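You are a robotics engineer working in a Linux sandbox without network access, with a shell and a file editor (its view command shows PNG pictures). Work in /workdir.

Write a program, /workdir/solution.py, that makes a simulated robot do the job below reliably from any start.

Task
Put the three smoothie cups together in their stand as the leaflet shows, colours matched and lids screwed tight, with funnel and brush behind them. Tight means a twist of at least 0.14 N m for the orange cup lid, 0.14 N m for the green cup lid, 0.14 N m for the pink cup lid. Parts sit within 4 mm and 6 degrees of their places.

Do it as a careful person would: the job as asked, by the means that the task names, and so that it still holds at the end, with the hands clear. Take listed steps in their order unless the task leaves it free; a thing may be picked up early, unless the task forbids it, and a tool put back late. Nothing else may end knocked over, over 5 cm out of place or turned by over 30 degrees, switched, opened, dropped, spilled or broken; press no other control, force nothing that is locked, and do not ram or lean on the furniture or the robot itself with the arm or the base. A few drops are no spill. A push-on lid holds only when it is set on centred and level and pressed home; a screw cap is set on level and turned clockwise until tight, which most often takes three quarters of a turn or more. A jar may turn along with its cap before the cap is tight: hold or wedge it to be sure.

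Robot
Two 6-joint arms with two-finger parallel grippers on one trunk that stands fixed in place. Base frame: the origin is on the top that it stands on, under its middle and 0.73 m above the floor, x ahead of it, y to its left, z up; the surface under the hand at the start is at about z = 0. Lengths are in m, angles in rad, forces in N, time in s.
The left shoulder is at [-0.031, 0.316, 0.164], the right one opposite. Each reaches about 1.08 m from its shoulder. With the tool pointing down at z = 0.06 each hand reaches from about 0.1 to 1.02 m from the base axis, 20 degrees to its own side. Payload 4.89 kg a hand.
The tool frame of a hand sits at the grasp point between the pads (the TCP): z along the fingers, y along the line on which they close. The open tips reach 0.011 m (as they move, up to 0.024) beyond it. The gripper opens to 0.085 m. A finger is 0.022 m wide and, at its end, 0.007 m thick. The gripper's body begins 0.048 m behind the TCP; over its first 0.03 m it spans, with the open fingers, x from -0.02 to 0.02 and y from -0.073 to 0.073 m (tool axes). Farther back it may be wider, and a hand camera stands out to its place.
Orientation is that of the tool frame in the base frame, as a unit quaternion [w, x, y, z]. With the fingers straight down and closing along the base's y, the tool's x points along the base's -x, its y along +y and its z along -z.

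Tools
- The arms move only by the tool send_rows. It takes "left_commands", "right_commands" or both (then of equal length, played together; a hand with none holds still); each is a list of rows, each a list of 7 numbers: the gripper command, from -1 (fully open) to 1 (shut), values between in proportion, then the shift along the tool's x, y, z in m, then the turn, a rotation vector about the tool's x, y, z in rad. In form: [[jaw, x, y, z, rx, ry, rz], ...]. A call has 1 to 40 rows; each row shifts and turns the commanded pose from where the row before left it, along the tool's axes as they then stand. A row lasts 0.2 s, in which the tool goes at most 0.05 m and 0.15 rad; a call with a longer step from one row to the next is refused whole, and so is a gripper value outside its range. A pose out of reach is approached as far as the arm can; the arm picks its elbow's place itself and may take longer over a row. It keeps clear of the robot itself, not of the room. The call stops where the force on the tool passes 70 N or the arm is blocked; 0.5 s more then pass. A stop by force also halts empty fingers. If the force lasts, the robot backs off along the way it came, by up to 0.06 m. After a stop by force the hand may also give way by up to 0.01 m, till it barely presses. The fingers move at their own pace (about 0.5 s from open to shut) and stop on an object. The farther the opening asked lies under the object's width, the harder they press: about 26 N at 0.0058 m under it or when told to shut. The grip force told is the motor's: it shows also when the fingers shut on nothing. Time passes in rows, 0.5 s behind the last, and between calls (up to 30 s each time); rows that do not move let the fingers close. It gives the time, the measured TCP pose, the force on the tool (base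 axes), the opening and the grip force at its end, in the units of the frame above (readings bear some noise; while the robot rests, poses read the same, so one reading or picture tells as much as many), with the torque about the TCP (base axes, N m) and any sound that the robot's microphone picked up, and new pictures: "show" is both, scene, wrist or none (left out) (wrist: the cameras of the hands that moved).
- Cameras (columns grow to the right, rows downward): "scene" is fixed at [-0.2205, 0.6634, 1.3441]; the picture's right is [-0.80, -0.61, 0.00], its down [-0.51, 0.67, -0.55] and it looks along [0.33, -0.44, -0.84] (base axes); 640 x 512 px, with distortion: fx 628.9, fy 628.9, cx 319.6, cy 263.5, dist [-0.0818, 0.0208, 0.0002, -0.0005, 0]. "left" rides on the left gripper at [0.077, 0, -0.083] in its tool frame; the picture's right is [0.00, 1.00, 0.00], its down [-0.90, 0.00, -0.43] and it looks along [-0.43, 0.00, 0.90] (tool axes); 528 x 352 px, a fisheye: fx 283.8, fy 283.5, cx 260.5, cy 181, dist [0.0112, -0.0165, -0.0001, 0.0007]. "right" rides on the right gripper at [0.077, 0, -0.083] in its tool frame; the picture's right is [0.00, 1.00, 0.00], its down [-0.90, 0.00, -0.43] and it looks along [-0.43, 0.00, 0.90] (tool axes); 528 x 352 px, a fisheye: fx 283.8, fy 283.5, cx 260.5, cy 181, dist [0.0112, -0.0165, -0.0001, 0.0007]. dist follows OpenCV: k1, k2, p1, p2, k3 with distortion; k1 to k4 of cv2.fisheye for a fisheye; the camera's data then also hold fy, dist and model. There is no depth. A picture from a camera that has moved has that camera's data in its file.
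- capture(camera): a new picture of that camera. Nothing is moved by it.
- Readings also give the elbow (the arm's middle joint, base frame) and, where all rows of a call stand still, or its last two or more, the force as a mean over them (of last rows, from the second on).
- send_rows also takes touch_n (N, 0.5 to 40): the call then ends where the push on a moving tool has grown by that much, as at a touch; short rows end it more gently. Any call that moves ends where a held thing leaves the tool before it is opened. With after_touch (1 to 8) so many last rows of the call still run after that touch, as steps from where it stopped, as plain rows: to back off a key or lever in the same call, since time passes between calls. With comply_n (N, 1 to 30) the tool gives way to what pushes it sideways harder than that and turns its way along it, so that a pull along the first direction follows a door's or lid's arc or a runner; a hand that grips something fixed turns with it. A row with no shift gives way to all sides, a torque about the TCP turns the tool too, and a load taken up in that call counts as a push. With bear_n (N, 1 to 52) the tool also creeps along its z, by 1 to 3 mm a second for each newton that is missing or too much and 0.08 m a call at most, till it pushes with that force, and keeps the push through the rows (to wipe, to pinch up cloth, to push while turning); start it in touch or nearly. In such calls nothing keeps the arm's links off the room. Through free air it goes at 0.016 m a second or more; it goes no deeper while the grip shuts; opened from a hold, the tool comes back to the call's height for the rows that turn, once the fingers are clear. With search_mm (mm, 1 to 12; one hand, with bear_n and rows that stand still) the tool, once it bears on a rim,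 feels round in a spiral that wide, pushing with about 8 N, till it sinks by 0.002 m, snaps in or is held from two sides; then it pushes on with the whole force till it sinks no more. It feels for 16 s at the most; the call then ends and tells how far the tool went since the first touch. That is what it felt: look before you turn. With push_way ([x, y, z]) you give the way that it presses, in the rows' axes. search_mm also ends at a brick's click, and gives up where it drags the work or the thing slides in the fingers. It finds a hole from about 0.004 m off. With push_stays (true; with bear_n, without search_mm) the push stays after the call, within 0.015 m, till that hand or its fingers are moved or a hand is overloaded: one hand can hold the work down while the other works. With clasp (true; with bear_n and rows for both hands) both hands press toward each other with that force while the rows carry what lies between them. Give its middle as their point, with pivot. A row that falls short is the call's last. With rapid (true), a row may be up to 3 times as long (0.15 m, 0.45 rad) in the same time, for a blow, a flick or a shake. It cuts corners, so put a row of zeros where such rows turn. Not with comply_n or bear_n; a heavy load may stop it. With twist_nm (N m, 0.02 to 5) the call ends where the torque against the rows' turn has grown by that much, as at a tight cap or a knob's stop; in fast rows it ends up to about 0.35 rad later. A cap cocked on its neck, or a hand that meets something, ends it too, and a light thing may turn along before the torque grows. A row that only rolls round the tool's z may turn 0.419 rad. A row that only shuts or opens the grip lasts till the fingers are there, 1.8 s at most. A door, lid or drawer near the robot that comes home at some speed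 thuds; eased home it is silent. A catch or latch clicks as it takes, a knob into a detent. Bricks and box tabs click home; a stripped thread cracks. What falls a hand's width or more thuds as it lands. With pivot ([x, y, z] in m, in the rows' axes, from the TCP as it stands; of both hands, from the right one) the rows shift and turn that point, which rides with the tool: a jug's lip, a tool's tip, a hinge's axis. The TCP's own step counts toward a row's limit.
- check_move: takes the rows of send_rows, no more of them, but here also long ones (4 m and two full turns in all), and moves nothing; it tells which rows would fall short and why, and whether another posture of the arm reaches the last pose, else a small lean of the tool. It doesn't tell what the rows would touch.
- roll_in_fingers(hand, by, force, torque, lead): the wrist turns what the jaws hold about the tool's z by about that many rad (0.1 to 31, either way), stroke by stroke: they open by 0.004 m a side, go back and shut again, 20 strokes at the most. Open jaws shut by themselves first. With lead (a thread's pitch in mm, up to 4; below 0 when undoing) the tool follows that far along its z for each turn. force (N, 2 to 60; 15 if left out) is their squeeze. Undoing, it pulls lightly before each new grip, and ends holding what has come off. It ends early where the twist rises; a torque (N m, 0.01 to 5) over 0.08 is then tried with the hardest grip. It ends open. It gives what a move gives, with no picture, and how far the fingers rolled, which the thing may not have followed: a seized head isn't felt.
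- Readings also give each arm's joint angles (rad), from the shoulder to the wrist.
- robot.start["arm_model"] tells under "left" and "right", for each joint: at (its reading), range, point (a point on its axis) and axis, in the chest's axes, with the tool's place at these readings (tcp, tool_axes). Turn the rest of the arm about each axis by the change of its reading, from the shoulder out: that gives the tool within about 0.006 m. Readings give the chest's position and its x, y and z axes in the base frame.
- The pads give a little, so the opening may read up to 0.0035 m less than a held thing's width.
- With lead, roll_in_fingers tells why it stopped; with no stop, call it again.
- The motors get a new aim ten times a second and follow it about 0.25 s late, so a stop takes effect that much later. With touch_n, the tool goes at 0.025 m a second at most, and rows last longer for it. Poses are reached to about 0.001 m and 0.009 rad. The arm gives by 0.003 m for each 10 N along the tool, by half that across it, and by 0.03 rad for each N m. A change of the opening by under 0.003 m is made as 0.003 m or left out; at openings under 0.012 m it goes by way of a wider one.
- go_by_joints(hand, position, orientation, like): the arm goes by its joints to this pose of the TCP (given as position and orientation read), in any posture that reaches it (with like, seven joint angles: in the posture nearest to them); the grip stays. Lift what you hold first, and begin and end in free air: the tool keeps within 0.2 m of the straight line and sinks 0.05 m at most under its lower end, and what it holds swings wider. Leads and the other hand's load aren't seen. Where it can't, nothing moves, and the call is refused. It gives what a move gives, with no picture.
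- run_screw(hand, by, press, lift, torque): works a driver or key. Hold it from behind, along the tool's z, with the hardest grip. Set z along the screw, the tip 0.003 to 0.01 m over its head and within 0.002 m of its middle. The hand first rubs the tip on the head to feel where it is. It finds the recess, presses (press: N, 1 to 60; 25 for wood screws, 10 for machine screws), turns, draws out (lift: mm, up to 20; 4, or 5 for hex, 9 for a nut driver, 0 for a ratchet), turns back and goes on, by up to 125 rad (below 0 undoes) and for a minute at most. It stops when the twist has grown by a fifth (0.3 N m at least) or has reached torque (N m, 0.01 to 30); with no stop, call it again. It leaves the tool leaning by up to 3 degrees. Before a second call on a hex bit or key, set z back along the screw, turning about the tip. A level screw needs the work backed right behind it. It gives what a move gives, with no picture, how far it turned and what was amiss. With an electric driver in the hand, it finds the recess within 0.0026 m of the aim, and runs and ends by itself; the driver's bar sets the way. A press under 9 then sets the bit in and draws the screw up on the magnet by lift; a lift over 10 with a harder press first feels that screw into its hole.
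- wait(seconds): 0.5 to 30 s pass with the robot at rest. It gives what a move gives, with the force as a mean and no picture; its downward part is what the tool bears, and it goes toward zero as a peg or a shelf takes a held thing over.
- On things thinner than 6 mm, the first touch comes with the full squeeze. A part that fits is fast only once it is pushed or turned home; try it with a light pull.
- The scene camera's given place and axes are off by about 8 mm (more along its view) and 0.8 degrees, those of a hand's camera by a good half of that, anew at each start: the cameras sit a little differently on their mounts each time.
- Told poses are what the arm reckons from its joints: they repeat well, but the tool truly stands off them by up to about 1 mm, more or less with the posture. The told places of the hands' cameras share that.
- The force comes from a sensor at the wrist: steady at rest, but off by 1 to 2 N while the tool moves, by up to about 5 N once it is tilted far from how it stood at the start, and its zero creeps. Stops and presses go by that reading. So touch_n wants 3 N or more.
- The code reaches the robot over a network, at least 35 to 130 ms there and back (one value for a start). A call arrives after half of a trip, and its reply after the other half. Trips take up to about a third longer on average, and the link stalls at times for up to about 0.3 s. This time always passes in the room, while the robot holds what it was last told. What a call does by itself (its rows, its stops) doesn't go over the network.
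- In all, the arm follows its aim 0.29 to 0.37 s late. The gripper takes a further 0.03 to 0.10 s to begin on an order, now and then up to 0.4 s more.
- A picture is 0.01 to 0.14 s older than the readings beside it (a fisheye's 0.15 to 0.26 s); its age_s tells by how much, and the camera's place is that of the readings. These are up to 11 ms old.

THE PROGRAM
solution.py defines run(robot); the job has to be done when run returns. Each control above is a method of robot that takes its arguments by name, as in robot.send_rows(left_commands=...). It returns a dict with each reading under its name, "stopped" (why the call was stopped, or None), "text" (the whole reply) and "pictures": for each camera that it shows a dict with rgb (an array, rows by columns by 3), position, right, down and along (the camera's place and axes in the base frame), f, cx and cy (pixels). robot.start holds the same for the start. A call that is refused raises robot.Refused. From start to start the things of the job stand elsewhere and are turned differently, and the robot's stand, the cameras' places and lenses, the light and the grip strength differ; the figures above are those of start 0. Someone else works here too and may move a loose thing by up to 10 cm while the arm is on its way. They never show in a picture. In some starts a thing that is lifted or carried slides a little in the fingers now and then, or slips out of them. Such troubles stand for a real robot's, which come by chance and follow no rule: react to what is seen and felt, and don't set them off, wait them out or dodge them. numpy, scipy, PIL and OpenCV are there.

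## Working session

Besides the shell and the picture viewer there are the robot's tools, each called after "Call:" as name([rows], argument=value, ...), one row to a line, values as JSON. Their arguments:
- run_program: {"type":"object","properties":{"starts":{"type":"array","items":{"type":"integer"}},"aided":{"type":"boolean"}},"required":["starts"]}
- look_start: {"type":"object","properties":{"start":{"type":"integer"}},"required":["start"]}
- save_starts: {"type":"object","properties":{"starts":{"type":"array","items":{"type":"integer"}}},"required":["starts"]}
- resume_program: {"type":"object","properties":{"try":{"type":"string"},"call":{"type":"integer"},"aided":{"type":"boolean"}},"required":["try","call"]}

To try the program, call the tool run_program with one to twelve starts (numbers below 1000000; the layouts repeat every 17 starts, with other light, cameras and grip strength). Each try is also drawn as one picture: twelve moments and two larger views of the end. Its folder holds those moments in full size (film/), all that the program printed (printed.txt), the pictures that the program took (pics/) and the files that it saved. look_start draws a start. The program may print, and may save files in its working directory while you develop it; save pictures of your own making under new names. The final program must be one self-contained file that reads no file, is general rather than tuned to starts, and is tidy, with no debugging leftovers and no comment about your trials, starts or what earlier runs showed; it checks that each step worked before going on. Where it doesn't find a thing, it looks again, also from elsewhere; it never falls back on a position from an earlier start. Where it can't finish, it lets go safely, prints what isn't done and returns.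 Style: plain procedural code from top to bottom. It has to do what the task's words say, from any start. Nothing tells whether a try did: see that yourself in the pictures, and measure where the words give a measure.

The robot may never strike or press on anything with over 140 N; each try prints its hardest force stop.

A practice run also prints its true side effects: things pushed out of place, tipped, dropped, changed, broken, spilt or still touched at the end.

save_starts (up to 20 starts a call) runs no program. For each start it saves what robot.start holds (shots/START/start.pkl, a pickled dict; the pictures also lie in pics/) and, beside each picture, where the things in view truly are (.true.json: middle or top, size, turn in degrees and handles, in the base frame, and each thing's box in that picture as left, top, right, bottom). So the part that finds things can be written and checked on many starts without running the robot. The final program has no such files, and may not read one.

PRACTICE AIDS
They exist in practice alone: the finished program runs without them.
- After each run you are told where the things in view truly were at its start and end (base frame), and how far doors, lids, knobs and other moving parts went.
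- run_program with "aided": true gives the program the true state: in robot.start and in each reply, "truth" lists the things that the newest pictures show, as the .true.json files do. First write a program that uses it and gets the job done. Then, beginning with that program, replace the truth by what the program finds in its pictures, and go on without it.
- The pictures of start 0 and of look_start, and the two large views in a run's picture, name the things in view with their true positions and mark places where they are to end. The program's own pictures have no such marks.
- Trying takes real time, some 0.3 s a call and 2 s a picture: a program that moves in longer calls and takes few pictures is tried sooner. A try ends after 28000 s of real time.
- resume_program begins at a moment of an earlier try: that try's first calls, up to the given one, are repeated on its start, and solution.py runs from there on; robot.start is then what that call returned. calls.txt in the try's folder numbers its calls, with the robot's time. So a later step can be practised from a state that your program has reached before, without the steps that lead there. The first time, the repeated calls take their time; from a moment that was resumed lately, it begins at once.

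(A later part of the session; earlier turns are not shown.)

```bash
cd /workdir && cat src/d_see.py
```

```text
# ---------------------------------------------------------------- cameras

CAMERA_AT = np.array([0.077, 0, -0.083])
CAMERA_AXES = Rotation.from_euler('zy', [np.pi / 2, -np.arcsin(0.43)]).as_matrix()


def view_from(hand, p, R):
    """The view that a hand's camera has with the tool at this pose, as yet without a picture."""
    balls = arm_balls(hand, solve_joints(hand, p, R), arms[hand]['opening']), other_arm_balls(hand)
    load = []
    if arms[hand]['load']:
        kind, (foot, axis) = arms[hand]['load']
        load = part_tubes(kind, p + R @ foot, R @ axis)
    return dict(hand=hand, p=p, R=R, balls=[np.concatenate(part) for part in zip(*balls)], load=load)


def make_view(hand, picture):
    axes = Rotation.from_matrix(np.column_stack([picture[key] for key in ('right', 'down', 'along')])).as_matrix()
    view = view_from(hand, arms[hand]['pose'][0], axes @ CAMERA_AXES.T)
    view['image'] = cv2.GaussianBlur(picture['rgb'].astype(np.float32), (0, 0), 0.6)
    view['colours'] = colour_shares(view['image'])
    return view


def ramp(x, low, high):
    return np.clip((x - low) / (high - low), 0, 1)


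def colour_shares(image):
    """How orange, green, pink and white each pixel is, from 0 to 1."""
    red, blue = (np.log((image[..., i] + 8) / (image[..., 1] + 8)) for i in (0, 2))
    light = image.mean(-1) / np.median(image)
    return np.stack([ramp(red, 0.33, 0.5) * ramp(blue, 0, -0.2), ramp(red, -0.05, -0.25) * ramp(blue, -0.1, -0.3),
                     ramp(red, 0.25, 0.45) * ramp(blue, 0, 0.15),
                     ramp(np.hypot(red, blue), 0.24, 0.12) * ramp(light, 0.7, 1.1)], -1).astype(np.float32)


def camera_of(view, mount=None):
    """The camera's place and axes; mount is how far it sits off its nominal place on the hand."""
    mount = arms[view['hand']]['mount'] if mount is None else mount
    axes = view['R'] @ CAMERA_AXES
    return view['p'] + view['R'] @ CAMERA_AT + axes @ mount[:3], axes @ Rotation.from_rotvec(mount[3:]).as_matrix()


def project(view, points, mount=None):
    lens = arms[view['hand']]['lens']
    place, axes = camera_of(view, mount)
    ray = (points - place) @ axes
    across = np.hypot(ray[..., 0], ray[..., 1]) + 1e-9
    angle = np.minimum(np.arctan2(across, ray[..., 2]), 1.6)
    bent = angle * np.polyval([*lens['dist'][::-1], 1], angle ** 2)
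    return ray[..., :2] * (bent / across)[..., None] * [lens['f'], lens['fy']] + [lens['cx'], lens['cy']]


def sample(image, pixels, how=cv2.INTER_LINEAR):
    return cv2.remap(image, np.array(pixels, np.float32, ndmin=3), None, how).reshape(pixels.shape[:-1] + image.shape[2:])


def arm_depth(view):
    """For each pixel, how far the camera sees before an arm is in the way."""
    place, axes = camera_of(view)
    lens = arms[view['hand']]['lens']
    depth = np.zeros(lens['rgb'].shape[:2], np.float32)
    cv2.circle(depth, (int(lens['cx']), int(lens['cy'])), int(1.05 * lens['f']), 9.0, -1)
    centres, radii = view['balls']
    distance = np.linalg.norm(centres - place, axis=1)
    for i in np.argsort(-distance):
        if (centres[i] - place) @ axes[:, 2] > 0 and distance[i] > radii[i] + 0.02:
            rim = (radii[i] + 0.002) * heading(np.arange(12) * np.pi / 6) @ upright_frame(unit(centres[i] - place)).T
            cv2.fillConvexPoly(depth, project(view, centres[i] + rim).astype(np.int32), distance[i] - radii[i])
    depth[:4], depth[-4:], depth[:, :4], depth[:, -4:] = 0, 0, 0, 0
    return depth


def in_sight(view, points, pixels):
    """Whether these points are inside the picture and not behind an arm."""
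    if 'depth' not in view:
        view['depth'] = arm_depth(view)
    return sample(view['depth'], pixels, cv2.INTER_NEAREST) > np.linalg.norm(points - camera_of(view)[0], axis=-1)


def hidden(eye, points, tubes):
    """Whether the line of sight from the eye to each point runs through one of the tubes."""
    steps = np.minimum(0.002 * np.cumsum(1.12 ** np.arange(22))[:, None], np.linalg.norm(eye - points, axis=1))
    return (tube_distance(points + steps[..., None] * unit(eye - points), tubes) < -0.0004).any(0)


def visible(view, points, tubes):
    return in_sight(view, points, project(view, points)) & ~hidden(camera_of(view)[0], points, [*tubes, *view['load']])


# ---------------------------------------------------------------- fitting outlines

# Edges: circles (height, radius, shade) and upright walls (from height, to height, radius).
# The shade is 1 where the inside is lighter than the outside, -1 where it is darker, 0 where that depends.
CIRCLES = {'cup': [(0.115, 0.033, 0), (0.115, 0.03, -1), (0.0915, 0.0255, -1), (0.001, 0.029, 0)],
           'grid': [(0.004, 0.0285, 1), (0.004, 0.0234, -1), (0.032, 0.011, 0), (0.0313, 0.0077, -1)],
           'lid': [(0.0383, 0.0216, 0), (0.0362, 0.0061, -1), (0.0162, 0.037, 0), (0.002, 0.037, 0)],
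           'funnel': [(0.054, 0.029, 0), (0.054, 0.026, -1)],
           'straw': [(0.172, 0.0055, 0), (0.172, 0.004, -1), (0, 0.0055, 0)],
           'brush': [(0.154, 0.005, 0), (0.1142, 0.005, 1), (0, 0.0058, 0)],
           'holder': [(0.045, 0.011, 1), (0.045, 0.0063, -1), (0.003, 0.016, 1)],
           'ring': [(0.041, 0.038, 1), (0.041, 0.0302, -1)], 'dot': [(0.0154, 0.0072, 0)],
           'peg': [(0.042, 0.0131, 1)], 'socket': [(0.051, 0.014, 1), (0.051, 0.0064, -1)]}
WALLS = {'cup': [(0.08, 0.112, 0.0325)], 'grid': [(0.008, 0.03, 0.011)],
         'straw': [(0.003, 0.17, 0.0056)], 'brush': [(0.003, 0.085, 0.0059), (0.116, 0.152, 0.005)]}
DOTS = tuple((along, -0.065) for along, _ in RINGS)
ON_STAND = [('ring', at) for at in RINGS] + [('dot', at) for at in DOTS] + [('peg', PEG), ('socket', SOCKET)]


def outline_of(kind, eye):
    """The edges of a part or of the stand that show from this eye, in the thing's own frame.

    Each row holds a point, the edge's direction, the outward direction and the shade.
    """
    rows = []
    for piece, (u, v) in ON_STAND if kind == 'stand' else [(kind, (0, 0))]:
        for z, radius, shade in CIRCLES[piece]:
            out = heading(np.linspace(0, 2 * np.pi, int(26 + 900 * radius), endpoint=False))
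            rows.append(np.column_stack([[v, u, z] + radius * out, np.cross(UP, out), out, np.full(len(out), shade)]))
    for low, high, radius in WALLS.get(kind, ()):
        z = np.linspace(low, high, 10)[:, None]
        for side in (-1, 1) if np.hypot(*eye[:2]) > 1.5 * radius else ():
            out = heading(np.arctan2(eye[1], eye[0]) + side * np.arccos(radius / np.hypot(*eye[:2])))
            rows.append(np.hstack([radius * out + z * UP, np.tile([*UP, *out, 0], (len(z), 1))]))
    rows = np.vstack(rows)
    return rows[~hidden(eye, rows[:, :3], stand_tubes((0, 0, 0)) if kind == 'stand' else part_tubes(kind, 0 * UP))]


def drawn_outline(view, kind, origin, frame, tubes):
    """The visible points of a thing at this pose: in its own frame, in pixels, their outward normals and shades."""
    outline = outline_of(kind, (camera_of(view)[0] - origin) @ frame)
    outline = outline[visible(view, origin + outline[:, :3] @ frame.T, tubes)]
    points, tangents, outward = (outline[:, i:i + 3] @ frame.T for i in (0, 3, 6))
    pixels = project(view, origin + points)
    normals = unit(project(view, origin + points + 1e-4 * tangents) - pixels)[:, ::-1] * [1, -1]
    normals *= np.sign(np.sum(normals * (project(view, origin + points + 1e-4 * outward) - pixels), 1))[:, None]
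    return outline[:, :3], pixels, normals, outline[:, 9]


def find_edges(view, kind, origin, frame, span, tubes=()):
    """The outline's points that have an edge within span pixels, those edges' pixels and normals, and the number tried."""
    points, pixels, normals, shades = drawn_outline(view, kind, origin, frame, tubes)
    if not len(points):
        return points, pixels, normals, 0
    offsets = np.arange(-span - 0.75, span + 0.8, 0.25)
    across = pixels[:, None] + offsets[:, None] * normals[:, None]
    profile = sum(sample(view['image'], across + side * normals[:, None, ::-1] * [1, -1], cv2.INTER_CUBIC)
                  for side in (-1, 0, 1)) / 3
    step, offsets = profile[:, :-4] - profile[:, 4:], offsets[3:-3]
    strength = np.linalg.norm(step, axis=2) * (shades[:, None] * step.sum(2) >= 0)
    before, peak, after = strength[:, :-2], strength[:, 1:-1], strength[:, 2:]
    rating = peak * (peak > before) * (peak >= after) * np.exp(-0.5 * (offsets / span) ** 2)
    best = np.arange(len(points)), rating.argmax(1)
    offset = offsets[best[1]] + 0.125 * (before - after)[best] / np.minimum((before - 2 * peak + after)[best], -1e-6)
    found = rating[best] > 4
    return points[found], (pixels + offset[:, None] * normals)[found], normals[found], len(points)


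def misses(view, edges, origin, frame, mount=None):
    """How many pixels each edge lies off the outline at this pose."""
    points, pixels, normals, _ = edges
    return np.sum((project(view, origin + points @ frame.T, mount) - pixels) * normals, 1)


def robust_fit(errors, start, spread, span):
    """The values near start, within about their spread, that make most of the pixel errors small."""
    free = np.diag(spread)[:, spread > 0]

    def cost(x):
        e = errors(free @ x) / max(0.4, 0.25 * span)
        return np.concatenate([np.sign(e) * np.sqrt(np.log1p(e ** 2)), 2 * x])

    return free @ least_squares(cost, start[spread > 0] / spread[spread > 0], max_nfev=12, xtol=1e-3).x


def edge_support(view, kind, origins, frames, tubes):
    """For each of many poses near the first, the summed clearness of the edges along the outline, and its length."""
    points, _, normals, shades = drawn_outline(view, kind, origins[0], frames[0], tubes)
    if not len(points):
        return np.zeros((2, len(origins)))
    points = origins[:, None] + points @ np.swapaxes(frames, 1, 2)
    pixels = project(view, points)
    step = sample(view['image'], pixels - 1.3 * normals) - sample(view['image'], pixels + 1.3 * normals)
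    strength = np.linalg.norm(step, axis=2) * (shades * step.sum(2) >= 0)
    seen = in_sight(view, points, pixels)
    return np.array([np.sum(seen * strength / (strength + 20), 1), seen.sum(1)])


def fit_pose(views, kind, origin, frame, reach, tubes=(), pivot=0.0):
    """Fits a thing to its edges in the views. Returns its origin, its frame and the share of its outline that was found.

    The reach is how far it may have shifted along its own axes, and turned about them at the height of the pivot.
    """
    reach, pivot = np.array(reach, float), pivot * UP

    def pose(x):
        turned = frame @ Rotation.from_rotvec(x[..., 3:]).as_matrix()
        return origin + x[..., :3] @ frame.T + (frame - turned) @ pivot, turned

    def refine(x):
        def errors(x):
            return np.concatenate([misses(view, e, *pose(x)) for view, e in zip(views, edges)])

        for span in (3, 2, 1.5):
            edges = [find_edges(view, kind, *pose(x), span, tubes) for view in views]
            x = robust_fit(errors, x, reach, span)
        return x, np.sum(np.abs(errors(x)) < 0.9) / max(sum(e[3] for e in edges), 20)

    height, length = (0, 0.13) if kind == 'stand' else (height_of(kind), max(height_of(kind), 0.05))
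    step = 0.007 * min(np.linalg.norm(camera_of(view)[0] - origin - 0.7 * height * frame[:, 2]) for view in views)
    counts = (reach * np.repeat([1, length], 3) / step).astype(int)
    while np.prod(2 * counts + 1) > 9000:
        counts[counts.argmax()] -= 1
    trials = np.stack(np.meshgrid(*[np.arange(-n, n + 1) * r / max(n, 1) for n, r in zip(counts, reach)]), -1).reshape(-1, 6)
    trials = np.vstack([np.zeros(6), trials])
    support, seen = sum(edge_support(view, kind, *pose(trials), tubes) for view in views)
    near, far = refine(trials[0]), refine(trials[np.argmax(support / (seen + 0.2 * seen[0] + 1))])
    x, share = far if far[1] > near[1] + 0.05 else near
    return (*pose(x), share)


# ---------------------------------------------------------------- the stand

CELL = 0.002


def table_cells(x_range, y_range):
    return np.stack(np.meshgrid(np.arange(*x_range, CELL), np.arange(*y_range, CELL), [0.0], indexing='ij'), -1)[:, :, 0]


def stand_pose(stand):
    return np.array([stand[0], stand[1], 0]), Rotation.from_euler('z', stand[2]).as_matrix()


def shifted(layer, shift):
    """The map whose cells hold what the layer has that far (x, y) from them."""
    return cv2.warpAffine(layer, np.array([[1, 0, -shift[1] / CELL], [0, 1, -shift[0] / CELL]]), layer.shape[::-1])


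def rim_map(view, cells, piece):
    """For each cell, how clearly the picture shows the rim of a ring or of the socket above it."""
    points = cells + CIRCLES[piece][0][0] * UP
    pixels = project(view, points)
    light = np.log(sample(view['image'], pixels).sum(-1) + 30)
    slope = np.stack(np.gradient(light), -1) * cv2.erode(in_sight(view, points, pixels).astype(np.uint8), None)[..., None]
    slope /= np.linalg.norm(slope, axis=-1, keepdims=True) + 0.03
    offsets = np.stack(np.mgrid[-22:23, -22:23], -1) * CELL
    distance = np.linalg.norm(offsets, axis=-1) + 1e-9
    score = 0
    for _, radius, shade in CIRCLES[piece]:
        weight = np.exp(-0.5 * ((distance - radius) / 0.0015) ** 2)
        kernel = -shade * offsets * (weight / weight.sum() / distance)[..., None]
        score = score + sum(cv2.filter2D(slope[..., i], -1, kernel[..., i]) for i in range(2)) / 2
    return cv2.dilate(score, None)


def spot_stand(view):
    """How clearly one picture shows the empty stand, and where (x, y, angle)."""
    cells = table_cells((0.05, 0.6), (-0.5, 0.6))
    layers = [rim_map(view, cells, 'ring')] * 3 + [cv2.dilate(rim_map(view, cells, 'socket'), None)]
    best = 0, None
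    for angle in np.arange(120) * np.pi / 60:
        score = sum(shifted(layer, on_stand(at, 0, (0, 0, angle))) for layer, at in zip(layers, (*RINGS, SOCKET))) / 4
        score = cv2.GaussianBlur(score, (0, 0), 1)
        if score.max() > best[0]:
            best = score.max(), np.array([*cells.reshape(-1, 3)[score.argmax(), :2], angle])
    return best


def calibrate(views):
    """Finds the stand and how each camera sits on its hand. Returns the share of the stand's outline that fits."""
    for view in views:
        if 'stand' not in view:
            view['stand'] = spot_stand(view)
    views = sorted((view for view in views if view['stand'][0] > 0.38), key=lambda view: -view['stand'][0])
    if not views:
        return 0
    first = views[0]['stand'][1]
    views = [view for view in views if np.linalg.norm(view['stand'][1][:2] - first[:2]) < 0.05]
    spread = np.array([0.1, 0.1, 0.4] + [0.012, 0.012, 0.012, 0.02, 0.02, 0.02] * 2)

    def errors(x):
        mounts = dict(zip(HANDS, (x[3:9], x[9:])))
        return np.concatenate([misses(view, e, *stand_pose(first + x[:3]), mounts[view['hand']])
                               for view, e in zip(views, edges)])

    edges, x = [], np.zeros(15)
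    for view in views:
        points, pixels, normals, _ = drawn_outline(view, 'stand', *stand_pose(view['stand'][1]), ())
        edges.append((points, pixels, normals, len(points)))
    for span in (20, 4, 2.5, 1.5, 1.5):
        x = robust_fit(errors, x, spread, span)
        arms['left']['mount'], arms['right']['mount'] = x[3:9], x[9:]
        edges = [find_edges(view, 'stand', *stand_pose(first + x[:3]), min(span, 4)) for view in views]
    for view in views:
        del view['depth']
    scene['stand'] = first + x[:3]
    return np.sum(np.abs(errors(x)) < 0.7) / sum(e[3] for e in edges)
```

```bash
cd /workdir && cat src/e_parts.py src/f_move.py
```

```text
# ---------------------------------------------------------------- the parts

TABLE = np.array([[0, 0.58], [-0.7, 0.82]])
TRAY_Z = 0.005
SHADES = COLOURS + ('white',)
# Where a part shows its colour: (height, inner radius, outer radius).
PATCHES = {'cup': [(0.02, 0, 0.028), (0.06, 0, 0.03), (0.11, 0, 0.032)],
           'lid': [(0.01, 0, 0.036), (0.03, 0, 0.036)],
           'straw': [(0.06, 0, 0.005), (0.11, 0, 0.005), (0.16, 0, 0.005)],
           'brush': [(0.12, 0, 0.005), (0.135, 0, 0.005), (0.15, 0, 0.005)],
           'funnel': [(0.054, 0.025, 0.03)], 'grid': [(0.004, 0, 0.029), (0.004, 0.022, 0.029)]}


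def colour_map(views, points):
    """The colour shares at these points, weighted toward the views that see them steeply and from near by."""
    total, weights = 0, 1
    for view in views:
        pixels, ray = project(view, points), camera_of(view)[0] - points
        weight = (in_sight(view, points, pixels) * np.maximum(ray[..., 2], 0) ** 2 / np.sum(ray ** 2, -1) ** 2.5)[..., None]
        total, weights = total + weight * sample(view['colours'], pixels), weights + weight
    return total / weights


def ring_mean(layer, inner, outer):
    distance = np.linalg.norm(np.mgrid[-25:26, -25:26], axis=0) * CELL
    ring = (distance >= inner) & (distance <= outer)
    return cv2.filter2D(layer, -1, ring / ring.sum())


def part_map(views, cells, name):
    """For each cell, how well the colours in the views fit this part standing upright there."""
    scores = []
    for z, inner, outer in PATCHES[things[name]['kind']]:
        layer = colour_map(views, cells + z * UP)[..., SHADES.index(things[name]['colour'])]
        scores.append(ring_mean(layer, inner, outer) - ring_mean(layer, outer + 0.004, outer + 0.012))
    return (np.mean(scores, 0) + np.min(scores, 0)) / 2


def vacant(cells, name):
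    """The cells where nothing else is known to stand."""
    free = (leaflet_distance(cells) > 0.01) & (tube_distance(cells, stand_tubes(scene['stand'])) > 0)
    for other, thing in things.items():
        if other != name and thing['foot'] is not None:
            free &= np.linalg.norm((cells - thing['foot'])[..., :2], axis=-1) > 0.04
    return free


def best_views(views, point, count):
    """The views that show this point from nearest by."""
    views = [view for view in views if visible(view, point[None], ())[0]]
    return sorted(views, key=lambda view: np.linalg.norm(camera_of(view)[0] - point))[:count]


def fit_standing(views, name, foot, reach):
    """Fits a part that stands upright near this foot. Returns the share of its outline that was found, and its foot."""
    foot, _, share = fit_pose(views, things[name]['kind'], foot, np.eye(3), [reach, reach, 0, 0, 0, 0], obstacles([name]))
    return share, foot


def find_part(views, name, centre, radius):
    """How sure the views are of the likeliest place of a loose part within this circle, and its foot there."""
    kind = things[name]['kind']
    cells = table_cells(*np.clip(centre[:2, None] + [-radius - 0.05, radius + 0.05], TABLE[:, :1], TABLE[:, 1:])) + TRAY_Z * UP
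    score = part_map(views, cells, name) * vacant(cells, name) * (np.linalg.norm((cells - centre)[..., :2], axis=-1) < radius)
    sure, foot = 0, None
    for _ in range(3):
        place, colour = cells.reshape(-1, 3)[score.argmax()], score.max()
        near = best_views(views, place + height_of(kind) * UP, 3)
        for level in (place, place - TRAY_Z * UP) if near and colour > sure else ():
            share, fitted = fit_standing(near, name, level, 0.008)
            if colour * share > sure:
                sure, foot = colour * share, fitted
        score[np.linalg.norm(cells - place, axis=-1) < 0.025] = 0
    return sure, foot


def fit_holder(views, name):
    """Where the holder of a straw or of the brush stands."""
    kind, foot = things[name]['kind'], things[name]['foot'] * [1, 1, 0] + TRAY_Z * UP
    fitted, _, share = fit_pose(views, 'holder', foot, np.eye(3), [0.004, 0.004, 0, 0, 0, 0], part_tubes(kind, foot))
    return fitted if share > 0.5 else foot


def fit_held(views, kind, hold, reach, pivot=0.0, tubes=()):
    """Fits a held part near its hold. Returns the share of its outline that was found, and the hold that fits."""
    p, R = views[-1]['p'], views[-1]['R']
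    views = [dict(views[-1], image=view['image'], load=[]) for view in views]
    ahead = unit(np.cross([0, 1, 0], hold[1]))
    frame = np.column_stack([ahead, np.cross(hold[1], ahead), hold[1]])
    foot, frame, share = fit_pose(views, kind, p + R @ hold[0], R @ frame, reach, tubes, pivot)
    return share, (R.T @ (foot - p), R.T @ frame[:, 2])


def gripped_hold(view, name):
    """The hold on a part that has just been gripped where it stands."""
    kind, hold = things[name]['kind'], (view['R'].T @ (things[name]['foot'] - view['p']), view['R'].T @ UP)
    reach = [0, 0, 0, 0.025, 0.025, 0] if kind in THIN else [0.004, 0.004, 0, 0, 0, 0]
    share, fitted = fit_held([view], kind, hold, reach, 0, obstacles([name]))
    return fitted if share > 0.4 else hold


def carried_hold(views, kind, hold):
    """The hold as the views show it: as it was, unless a slide and tilt between the pads fit clearly better."""
    pivot = ((finger_reach(GRIP[kind][0]) - 0.011) * UP - hold[0]) @ hold[1]
    kept = fit_held(views, kind, hold, [0.0005, 0.0005, 0, 0, 0.01, 0], pivot)
    slid = fit_held(views, kind, kept[1], [0 if kind in THIN else 0.003, 0.0003, 0.015, 0, 0.16, 0], pivot)
    return slid[1] if slid[0] > kept[0] + 0.1 else kept[1]


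def move_stand(stand):
    """Gives the stand a new pose; what is seated in it goes along."""
    (old_origin, old_frame), (origin, frame) = stand_pose(scene['stand']), stand_pose(stand)
    for thing in things.values():
        if thing['seated']:
            thing['foot'] = origin + frame @ old_frame.T @ (thing['foot'] - old_origin)
    scene['stand'] = stand


def refit_stand(views):
    """Fits the stand where it was, or else wherever the last view shows it. Returns whether it was found."""
    before = scene['stand']
    for anywhere in (False, True):
        move_stand(spot_stand(views[-1])[1] if anywhere else before)
        reach = [0.012, 0.012, 0, 0, 0, 0.06]
        origin, frame, share = fit_pose(views, 'stand', *stand_pose(scene['stand']), reach, obstacles(['stand']))
        if share > (0.5 if anywhere else 0.38):
            move_stand(np.array([origin[0], origin[1], np.arctan2(frame[1, 0], frame[0, 0])]))
            return True
    move_stand(before)
    return False


def refit_seated(views, name):
    """Fits a part in its seat. Returns whether it is there."""
    share, foot = fit_standing(views, name, things[name]['foot'], 0.004)
    if share > 0.45:
        things[name]['foot'] = foot
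    return share > 0.45


def find_leaflet(views):
    """Narrows the room kept free for the leaflet down to where the front edge of its white foot is seen."""
    cells = table_cells((0.3, 0.66), (-0.6, 0.7))
    white = colour_map(views, cells)[..., 3]
    edge = cv2.blur(shifted(white, (0.02, 0)) - shifted(white, (-0.02, 0)), (int(0.42 / CELL), int(0.04 / CELL)))
    x, y, _ = cells.reshape(-1, 3)[edge.argmax()]
    if edge.max() > 0.5:
        scene['leaflet'] = x - 0.01, y, 0.225


def ring_colours(views):
    """The colour that each ring of the stand is marked with."""
    shares = colour_map(views, np.array([[on_stand(at, 0.015) for at in DOTS]]))[0, :, :3]
    return [COLOURS[i] for i in linear_sum_assignment(-shares)[1]]


# ---------------------------------------------------------------- moving

def take_readings(reply):
    for hand in HANDS:
        w, x, y, z = reply[hand + '_orientation']
        arms[hand].update(pose=(np.array(reply[hand + '_position']), Rotation.from_quat([x, y, z, w]).as_matrix()),
                          opening=reply[hand + '_finger_gap'], force=np.array(reply[hand + '_force']))


def send(robot, hand, poses, **options):
    """Leads the tool through these poses, one row each. Returns whether it got to the last one."""
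    arm = arms[hand]
    for first in range(0, len(poses), 40):
        chunk = [arm['aim'], *poses[first:first + 40]]
        rows = [[1 - 2 * arm['gap'] / OPEN, *(R0.T @ (p1 - p0)), *Rotation.from_matrix(R0.T @ R1).as_rotvec()]
                for (p0, R0), (p1, R1) in zip(chunk, chunk[1:])]
        reply = robot.send_rows(**{hand + '_commands': np.array(rows).tolist()}, **options)
        take_readings(reply)
        (p, R), (goal_p, goal_R) = arm['pose'], chunk[-1]
        miss = max(np.linalg.norm(p - goal_p), 0.35 * Rotation.from_matrix(R.T @ goal_R).magnitude())
        arm['stopped'] = bool(reply['stopped'])
        arm['aim'] = arm['pose'] if arm['stopped'] or miss > 0.004 else chunk[-1]
        if arm['stopped'] or miss > 0.01:
            return False
    return True


def move_straight(robot, hand, p, R=None, step=0.025, **options):
    p0, R0 = arms[hand]['aim']
    turn = Rotation.from_matrix(R0.T @ (R0 if R is None else R)).as_rotvec()
    rows = int(max(np.linalg.norm(p - p0) / step, np.linalg.norm(turn) / 0.12)) + 1
    poses = [(p0 + t * (p - p0), R0 @ Rotation.from_rotvec(t * turn).as_matrix()) for t in np.arange(1, rows + 1) / rows]
    return send(robot, hand, poses, **options)


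def move_by(robot, hand, shift, **options):
    return move_straight(robot, hand, arms[hand]['aim'][0] + shift, **options)


def follow(robot, hand, path):
    p, R, _ = arm_frames(hand, path[1:])
    return send(robot, hand, list(zip(p, R)))


def set_gap(robot, hand, gap):
    arms[hand]['gap'] = gap
    send(robot, hand, [arms[hand]['aim']] * 2)


def look(robot, hand, gap=None):
    """Sets the fingers, lets the hand come to rest and returns the view of its camera."""
    set_gap(robot, hand, arms[hand]['gap'] if gap is None else gap)
    view = make_view(hand, robot.capture(camera=hand)['pictures'][hand])
    arms[hand]['aim'] = view['p'], view['R']
    return view


def travel(robot, hand, goal):
    """Takes the hand to these joint angles. Returns whether it got there.

    A load goes round the other arm where it can; otherwise that arm makes way first.
    """
    arm, tubes = arms[hand], obstacles()
    if not np.isfinite(goal).all():
        return False
    gap, load = arm['gap'], None
    if arm['load']:
        gap, load = arm['opening'], load_balls(arm['load'][0], *arm['load'][1])
        if ball_distance(*arm_balls(hand, goal, gap, load), *other_arm_balls(hand)) > 0.04:
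            path = find_route(hand, joints_now(hand), goal, gap, tubes, load, other_arm_balls(hand))
            if path is not None:
                return follow(robot, hand, path)
    path = find_route(hand, joints_now(hand), goal, gap, tubes, load)
    aside = None if path is None else parking_route(OTHER[hand], np.vstack([path[::2], goal]), tubes)
    return aside is not None and follow(robot, OTHER[hand], aside) and follow(robot, hand, path)


def withdraw(robot):
    """Raises both empty hands and takes them back to their own sides."""
    for hand in (*HANDS, HANDS[0]):
        path = route_to_any(hand, rest_postures(hand, obstacles()), obstacles())
        if path is not None:
            follow(robot, hand, path)


def look_from(robot, hand, p, R):
    """The view with the empty hand at this pose, in a list; an empty list if it can't go there."""
    goal = solve_joints(hand, p, R)
    if spare_room(hand, goal[None], OPEN, obstacles(), TRAVEL_MARGIN)[0] > 0 and travel(robot, hand, goal):
        return [look(robot, hand, OPEN)]
    return []


def look_at(robot, point, distance, hands=HANDS, yaw=None):
    """A view of this point from above, near this yaw if one is given, in a list; an empty list if there is none."""
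    options, tubes = [], obstacles()
    for hand in hands:
        low, high = pan_range(hand, tubes, joints_now(hand)[0])
        for pitch in (-0.45, -0.2, 0.05, -0.7):
            for more in (0, 0.05, 0.1):
                R = tool_down(YAWS, pitch + 0 * YAWS)
                p = point - R @ (CAMERA_AT + (distance + more) * CAMERA_AXES[:, 2])
                q = solve_joints(hand, p, R)
                cost = 0.1 * np.abs(q - joints_now(hand)).sum(1) + 5 * more + np.linalg.norm(point - arms[hand]['base'])
                cost += abs(pitch + 0.3) + (0 if yaw is None else 2 - 2 * np.cos(YAWS - yaw))
                clear = (spare_room(hand, q, OPEN, tubes, TRAVEL_MARGIN) > 0) & (q[:, 0] > low) & (q[:, 0] < high)
                options += [(cost[i], hand, p[i], R[i]) for i in np.flatnonzero(clear)]
    around = point + 0.03 * heading(YAWS[::4])
    for _, hand, p, R in sorted(options, key=lambda option: option[0])[:25]:
        if visible(view_from(hand, p, R), around, ()).all() and (views := look_from(robot, hand, p, R)):
            return views
    return []
```

```bash
cd /workdir && cat src/g_task.py
```

```text
# ---------------------------------------------------------------- finding the things

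# How well colour and outline have to fit for a part to count as found.
SURE = {'cup': 0.18, 'grid': 0.3, 'lid': 0.4, 'funnel': 0.3, 'straw': 0.25, 'brush': 0.4}
LOOKOUTS = [np.array([x, y, 0.02]) for x in (0.12, 0.26, 0.4) for y in np.arange(-0.58, 0.75, 0.16)]


def spot_part(views, name, centre, radius):
    """Notes a loose part's place if the views show it within this circle. Returns how sure they are, 1 being enough, and where."""
    thing = things[name]
    sure, foot = find_part(views, name, centre, radius)
    if sure > SURE[thing['kind']]:
        thing['foot'] = foot
        if thing['kind'] in THIN:
            thing['foot'] = thing['holder'] = fit_holder(best_views(views, foot + 0.1 * UP, 3) or views, name)
    return sure / SURE[thing['kind']], foot


def look_for(robot, names, near, views, radius):
    """Finds these parts in the views, else from above doubtful places, else all over the table. Returns whether it did."""

    def covered(point):
        return any(unit(camera_of(view)[0] - point)[2] > 0.9 for view in best_views(views, point, len(views)))

    places = [near * [1, 1, 0]] + sorted(LOOKOUTS, key=lambda point: 0.4 * covered(point) + np.linalg.norm(point - near))
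    visited = []
    while True:
        for name in names:
            if things[name]['foot'] is None and views:
                sure, foot = spot_part(views, name, near, radius)
                if 0.4 < sure < 1:
                    places.insert(0, foot)
        places = [place for place in places if all(np.linalg.norm(place - other) > 0.04 for other in visited)]
        found = all(things[name]['foot'] is not None for name in names)
        if found or not places:
            return found
        near, radius = places[0], 0.22
        visited.append(near)
        views = look_at(robot, near, 0.32)


def survey(robot):
    """Finds the stand, the cameras' seats, the leaflet and the parts. Returns the rings' colours, or None.

    Until the tall things are known, the hands stay high and the shoulders don't swing over the trays.
    """
    scene.update(floor=0.18, leaflet=(0.44, 0.1, 0.4))
    for hand in HANDS:
        arms[hand]['least_pan'] = min(joints_now(hand)[0], 0) - 0.1
    views = []
    for hand, out in (('left', 1), ('right', -1)):
        for x, y, z, yaw, pitch in ((0.4, 0.24, 0.35, 0, -0.6), (0.36, 0.25, 0.36, 1.57, -0.2), (0.38, 0.2, 0.34, -1.3, -0.2)):
            views += look_from(robot, hand, np.array([x, out * y, z]), tool_down(out * yaw, pitch))
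    for y in (0.1, -0.05, 0.25, -0.2, 0.4):
        if calibrate(views) > 0.5:
            break
        views += look_at(robot, np.array([0.3, y, 0.03]), 0.32)
    else:
        return None
    for hand, out in (('right', -1), ('left', 1)):
        for yaw in (-2.6, -0.7, 1.2):
            views += look_at(robot, on_stand((0, 0), 0.03), 0.28, [hand], out * yaw)
    if calibrate(views) < 0.5:
        return None
    find_leaflet(views)
    for hand in HANDS:
        arms[hand]['least_pan'] = -np.pi
    found = look_for(robot, list(things), on_stand((0, 0), 0), views, 1)
    scene['floor'] = 0
    return ring_colours(views) if found else None


def find_again(robot, name, near, view):
    """Searches for a part that isn't where it was thought to be. Returns whether it was found."""
    things[name].update(foot=None, seated=False)
    scene['floor'] = 0.13
    found = look_for(robot, [name], near, [view], 0.13)
    scene['floor'] = 0
    return found


# ---------------------------------------------------------------- taking and placing

# Where a part is held while its seat is looked at: (back, aside) from the seat.
BESIDE_SEAT = ((0.055, 0.055), (0.055, -0.055), (0, 0.07), (0, -0.07), (-0.055, 0.055), (-0.055, -0.055),
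               (0.08, 0), (-0.08, 0), (0.1, 0.06), (0.1, -0.06), (0.16, 0))


def holding(hand, kind):
    return abs(arms[hand]['opening'] - GRIP[kind][0]) < 0.004


def let_go(robot, hand, kind, gap):
    """Opens the fingers and raises them above the part."""
    arms[hand]['load'] = None
    set_gap(robot, hand, gap)
    move_by(robot, hand, hover_rise(kind) * UP)


def take(robot, name, hand, pitch, yaw):
    """Picks a part up. Returns whether the hand holds it; if not, the part's place has been looked up anew."""
    thing, arm = things[name], arms[hand]
    kind, foot = thing['kind'], thing['foot']
    hold, gap, rise = nominal_hold(kind, pitch), pick_gap(kind, foot), hover_rise(kind)
    p, R = tool_poses(hold, foot, UP, yaw)
    arm['gap'] = min(arm['gap'], gap)
    if not travel(robot, hand, solve_joints(hand, p + rise * UP, R)):
        return False
    view = look(robot, hand, gap)
    if spot_part([view], name, foot, 0.012)[0] < 1:
        find_again(robot, name, foot, view)
        return False
    for other, neighbour in things.items():
        if neighbour['foot'] is not None and not neighbour['seated'] and 0.02 < np.linalg.norm(neighbour['foot'] - foot) < 0.14:
            spot_part([view], other, neighbour['foot'], 0.012)
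    foot = thing['foot']
    p, R = tool_poses(hold, foot, UP, yaw)
    way_down = solve_joints(hand, p + np.linspace(0, rise, 4)[:, None] * UP, R)
    if spare_room(hand, way_down, gap, obstacles([name]), WORK_MARGIN).min() < 0:
        return False
    if move_straight(robot, hand, p + rise * UP, R) and move_straight(robot, hand, p, step=0.015):
        view = look(robot, hand, 0)
        if holding(hand, kind):
            arm['load'] = kind, gripped_hold(view, name)
            move_by(robot, hand, first_lift(kind, foot))
            if holding(hand, kind) and not arm['stopped']:
                thing['foot'] = None
                return True
    let_go(robot, hand, kind, gap)
    find_again(robot, name, foot, look(robot, hand))
    return False


def seat_of(name):
    """Where a part's foot belongs: on its place in the stand, or on the part that it goes onto."""
    thing = things[name]
    below = things[thing['onto']]['foot'] if thing['onto'] else on_stand(thing['place'], 0)
    return np.array([below[0], below[1], SEATED[thing['kind']]])


def sight_seat(views, name):
    """Refines from these views where a part has to go. Returns whether they show its seat."""
    seen = refit_stand(views)
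    return refit_seated(views, things[name]['onto']) if things[name]['onto'] else seen


def view_seat(robot, name, hand, yaw):
    """Carries a part to where the camera sees its seat beside it, and returns that view; None if there is none."""
    kind, hold = arms[hand]['load']
    for back, aside in BESIDE_SEAT:
        centre = seat_of(name) * [1, 1, 0]
        p, R = tool_poses(hold, centre + 0.215 * UP - back * heading(yaw) + aside * heading(yaw + np.pi / 2), UP, yaw)
        goal, load = solve_joints(hand, p, R), load_balls(kind, *hold)
        if spare_room(hand, goal[None], GRIP[kind][0], obstacles(), TRAVEL_MARGIN, load, other_arm_balls(hand))[0] < 0:
            continue
        if visible(view_from(hand, p, R), centre + ENTRY[kind] * UP + 0.033 * heading(YAWS), ()).mean() < 0.7:
            continue
        arrived = travel(robot, hand, goal)
        if not holding(hand, kind):
            return None
        if arrived:
            view = look(robot, hand)
            if sight_seat([view], name):
                return view
    return None


def lower(robot, hand, target, depth, yaw):
    """Lowers the held part into a seat this deep, feeling for the opening if it lands on the rim. Returns whether it is in."""
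    arm = arms[hand]
    kind, hold = arm['load']
    p, R = tool_poses(hold, target, UP, yaw)
    move_straight(robot, hand, p + (depth + 0.008) * UP, R)
    for feel in (False, True):
        if feel:
            send(robot, hand, [arm['aim']] * 3, bear_n=6, search_mm=5, push_way=(-hold[1]).tolist())
            arm['aim'] = arm['pose']
        move_by(robot, hand, min(p[2] - 0.006 - arm['aim'][0][2], -0.001) * UP, step=0.005, touch_n=5)
        if not holding(hand, kind):
            return False
        if arm['pose'][0][2] - p[2] < np.clip(depth / 2, 0.004, 0.016):
            return True
    move_by(robot, hand, (p[2] + depth + 0.02 - arm['aim'][0][2]) * UP)
    return False


def put_in_seat(robot, name, hand, yaw):
    """Brings the held part into its seat, looking anew if it doesn't go in. Returns whether it is in."""
    arm, kind = arms[hand], things[name]['kind']
    depth = ENTRY[kind] - SEATED[kind]
    for _ in range(3):
        first = view_seat(robot, name, hand, yaw)
        if not holding(hand, kind):
            return False
        views = [] if first is None else [first]
        if views:
            arm['load'] = kind, carried_hold(views, kind, arm['load'][1])
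        p, R = tool_poses(arm['load'][1], seat_of(name), UP, yaw)
        arrived = travel(robot, hand, solve_joints(hand, p + (depth + 0.02) * UP, R))
        views.append(look(robot, hand))
        if not holding(hand, kind):
            return False
        if arrived and (sight_seat(views, name) or first is not None):
            arm['load'] = kind, carried_hold(views, kind, arm['load'][1])
            if lower(robot, hand, seat_of(name), depth, yaw):
                return True
    return False


def set_down(robot, name, hand, foot, yaw):
    """Stands the held part at a free place, or back in its holder, and lets go."""
    arm, kind = arms[hand], things[name]['kind']
    depth = 0.045 if kind in THIN else 0
    p, R = tool_poses(arm['load'][1], foot, UP, yaw)
    if travel(robot, hand, solve_joints(hand, p + (depth + 0.02) * UP, R)):
        view = look(robot, hand)
        if holding(hand, kind):
            arm['load'] = kind, carried_hold([view], kind, arm['load'][1])
            lower(robot, hand, foot, depth, yaw)
    elif holding(hand, kind):
        p, R = arm['aim']
        move_by(robot, hand, -(p + R @ arm['load'][1][0])[2] * UP, step=0.005, touch_n=5)
    let_go(robot, hand, kind, release_gap(kind))


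def move_part(robot, name, spot=None):
    """Moves a part into its seat, or else to this spot, and checks that it is there. Returns the hand that did it, or None."""
    thing, failed = things[name], []
    kind = thing['kind']
    for _ in range(6):
        home = thing['foot']
        if home is None:
            return None
        target, depth = (seat_of(name), ENTRY[kind] - SEATED[kind]) if spot is None else (spot, 0)
        way, aside = plan_transfer(name, target, depth, failed)
        if way is None:
            withdraw(robot)
            way, aside = plan_transfer(name, target, depth, failed)
        if way is None:
            return None
        hand, pitch, take_yaw, give_yaw = way
        follow(robot, OTHER[hand], aside)
        if not take(robot, name, hand, pitch, take_yaw):
            if thing['foot'] is not None and np.linalg.norm(thing['foot'] - home) < 0.003:
                failed.append(way)
            continue
        if spot is not None:
            set_down(robot, name, hand, spot, give_yaw)
            return hand if find_again(robot, name, spot, look(robot, hand)) else None
        if put_in_seat(robot, name, hand, give_yaw):
            let_go(robot, hand, kind, release_gap(kind))
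            thing.update(foot=seat_of(name), seated=True)
            if check_seated(robot, name, [look(robot, hand)]):
                return hand
            if not find_again(robot, name, target, look(robot, hand)):
                thing.update(foot=target, seated=True)
                return hand
            continue
        if holding(hand, kind):
            set_down(robot, name, hand, home, take_yaw)
            failed.append(way)
        else:
            let_go(robot, hand, kind, pick_gap(kind, home))
        find_again(robot, name, arms[hand]['pose'][0], look(robot, hand))
    return None


def check_seated(robot, name, views):
    """Whether these views, or else new ones from other sides, show a part in its seat."""
    for yaw in (None, 0.0, 2.1, -2.1):
        if yaw is not None:
            views = look_at(robot, things[name]['foot'] + height_of(things[name]['kind']) * UP, 0.2, yaw=yaw)
        if views:
            refit_stand(views)
            if refit_seated(views, name):
                return True
    return False


def free_grids(robot, last_cup, spots):
    """Moves to one of these spots each grid that an arm could no longer get at with the last cup in the stand."""
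    cup = part_tubes('cup', seat_of(last_cup))
    target, depth = on_stand(RINGS[1], SEATED['grid']), ENTRY['grid'] - SEATED['grid']

    def within_reach(name, foot):
        here, things[name]['foot'] = things[name]['foot'], foot
        options = transfer_options(name, target, depth, obstacles([name, last_cup]) + cup, pan=0.3)
        things[name]['foot'] = here
        return bool(options)

    for name in GRIDS:
        if not within_reach(name, things[name]['foot']):
            for spot in spots:
                if tube_distance(spot[None], obstacles())[0] > 0.04 and within_reach(name, spot) and move_part(robot, name, spot):
                    break


# ---------------------------------------------------------------- screwing

TWIST, PRESS, LEAD, LID_HOME = 0.22, 35, 0.004, 0.118


def press(robot, hand, force, rest):
    """Moves the tool up or down until it bears down with about this force beyond the reading at rest."""
    for _ in range(5):
        missing = force - (arms[hand]['force'][2] - rest)
        if abs(missing) < 5:
            break
        move_by(robot, hand, -0.0003 * missing * UP, step=0.005)


def twist(robot, hand, angle, step):
    """Turns the tool clockwise, sinking with the thread, until the twist has grown. Returns how far it turned."""
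    p, R = arms[hand]['aim']
    before = solve_joints(hand, *arms[hand]['pose'])[5]
    poses = [(p - a * LEAD / (2 * np.pi) * UP, R @ Rotation.from_rotvec(a * UP).as_matrix()) for a in np.arange(step, angle, step)]
    send(robot, hand, poses, twist_nm=TWIST)
    return SIDE[hand] * (solve_joints(hand, *arms[hand]['pose'])[5] - before)


def screw_lid(robot, name, hand):
    """Screws a lid tight, pressing it so that the cup doesn't turn along. Returns whether it is tight and down."""
    thing, arm = things[name], arms[hand]
    for _ in range(6):
        knob = thing['foot'] - tool_down(0.0) @ nominal_hold('lid', 0.0)[0] - 0.002 * UP
        goal = solve_joints(hand, knob + 0.035 * UP, tool_down(0.0))
        goal[5] = -2.8 * SIDE[hand]
        if not travel(robot, hand, goal):
            return False
        before = thing['foot']
        sight_lid(look(robot, hand, 0.06), name)
        knob = knob + thing['foot'] - before
        move_straight(robot, hand, knob, arm_frames(hand, goal)[1], step=0.012)
        set_gap(robot, hand, 0)
        tight, rest = False, arm['force'][2]
        if holding(hand, 'lid'):
            press(robot, hand, PRESS, rest)
            turned = twist(robot, hand, 5.6, 0.149)
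            while arm['stopped'] and turned < 5.1 and not tight:
                press(robot, hand, PRESS + 3, rest)
                more = twist(robot, hand, 0.54, 0.035)
                turned, tight = turned + more, arm['stopped'] and more < 0.2
            press(robot, hand, 0, rest)
        let_go(robot, hand, 'lid', 0.06)
        if sight_lid(look(robot, hand), name) and tight:
            return thing['foot'][2] < LID_HOME + 0.0025
    return False


def sight_lid(view, name):
    """Refines the place and the height of a lid on its cup. Returns whether it was seen there."""
    refit_stand([view])
    foot, _, share = fit_pose([view], 'lid', things[name]['foot'], np.eye(3), [0.004, 0.004, 0.005, 0, 0, 0], obstacles([name]))
    if share > 0.45:
        things[name]['foot'] = foot
    return share > 0.45


# ---------------------------------------------------------------- the job

GRIDS = ('first grid', 'second grid', 'third grid')


def prepare(robot):
    """Sets up the arms and the list of parts, in the order in which they are best told apart."""
    for hand in HANDS:
        arms[hand] = dict(base=np.array(robot.start['chest position']) + robot.start['arm_model'][hand]['point'][0],
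                          lens=robot.start['pictures'][hand], mount=np.zeros(6), gap=OPEN, load=None)
    take_readings(robot.start)
    for arm in arms.values():
        arm['aim'] = arm['pose']
    parts = [(f'{colour} {kind}', kind, colour) for kind in ('lid', 'straw', 'cup') for colour in COLOURS]
    parts += [('brush', 'brush', 'white'), ('funnel', 'funnel', 'white')] + [(name, 'grid', 'white') for name in GRIDS]
    for name, kind, colour in parts:
        things[name] = dict(kind=kind, colour=colour, foot=None, axis=UP, seated=False, place=None, onto=None, loose=kind == 'lid')


def assemble(robot, colours):
    """Follows the leaflet step by step, up to the first step that fails."""
    spots = [things[name]['foot'] for name in ('funnel', *(f'{colour} cup' for colour in colours))]
    for name, place in (('funnel', PEG), ('brush', SOCKET)):
        things[name]['place'] = place
        if not move_part(robot, name):
            return
    for colour, ring in reversed(list(zip(colours, RINGS))):
        things[f'{colour} cup']['place'] = ring
        if ring == RINGS[0]:
            free_grids(robot, f'{colour} cup', spots)
        if not move_part(robot, f'{colour} cup'):
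            return
    empty = [f'{colour} cup' for colour in colours]
    for name in GRIDS:
        for cup in empty:
            things[name]['onto'] = cup
            if move_part(robot, name):
                empty.remove(cup)
                break
        else:
            return
    for colour in colours:
        name = f'{colour} lid'
        things[name]['onto'] = f'{colour} cup'
        hand = move_part(robot, name)
        if not hand or not screw_lid(robot, name, hand):
            return
        things[name]['loose'] = False
    for colour in colours:
        things[f'{colour} straw']['onto'] = f'{colour} lid'
        if not move_part(robot, f'{colour} straw'):
            return


def run(robot):
    prepare(robot)
    colours = survey(robot)
    if colours:
        assemble(robot, colours)
        views = look_at(robot, on_stand((0, 0), 0.12), 0.3)
        for name, thing in things.items():
            if thing['seated'] and thing['kind'] not in ('cup', 'grid'):
                thing['seated'] = check_seated(robot, name, views)
        withdraw(robot)
    undone = [f'{name} not in place' for name, thing in things.items() if not thing['seated']]
    undone += [f'{name} not tight' for name, thing in things.items() if thing['loose']]
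    print('Not done: ' + ', '.join(undone) if undone else 'All parts are in place and the lids are tight.')
```

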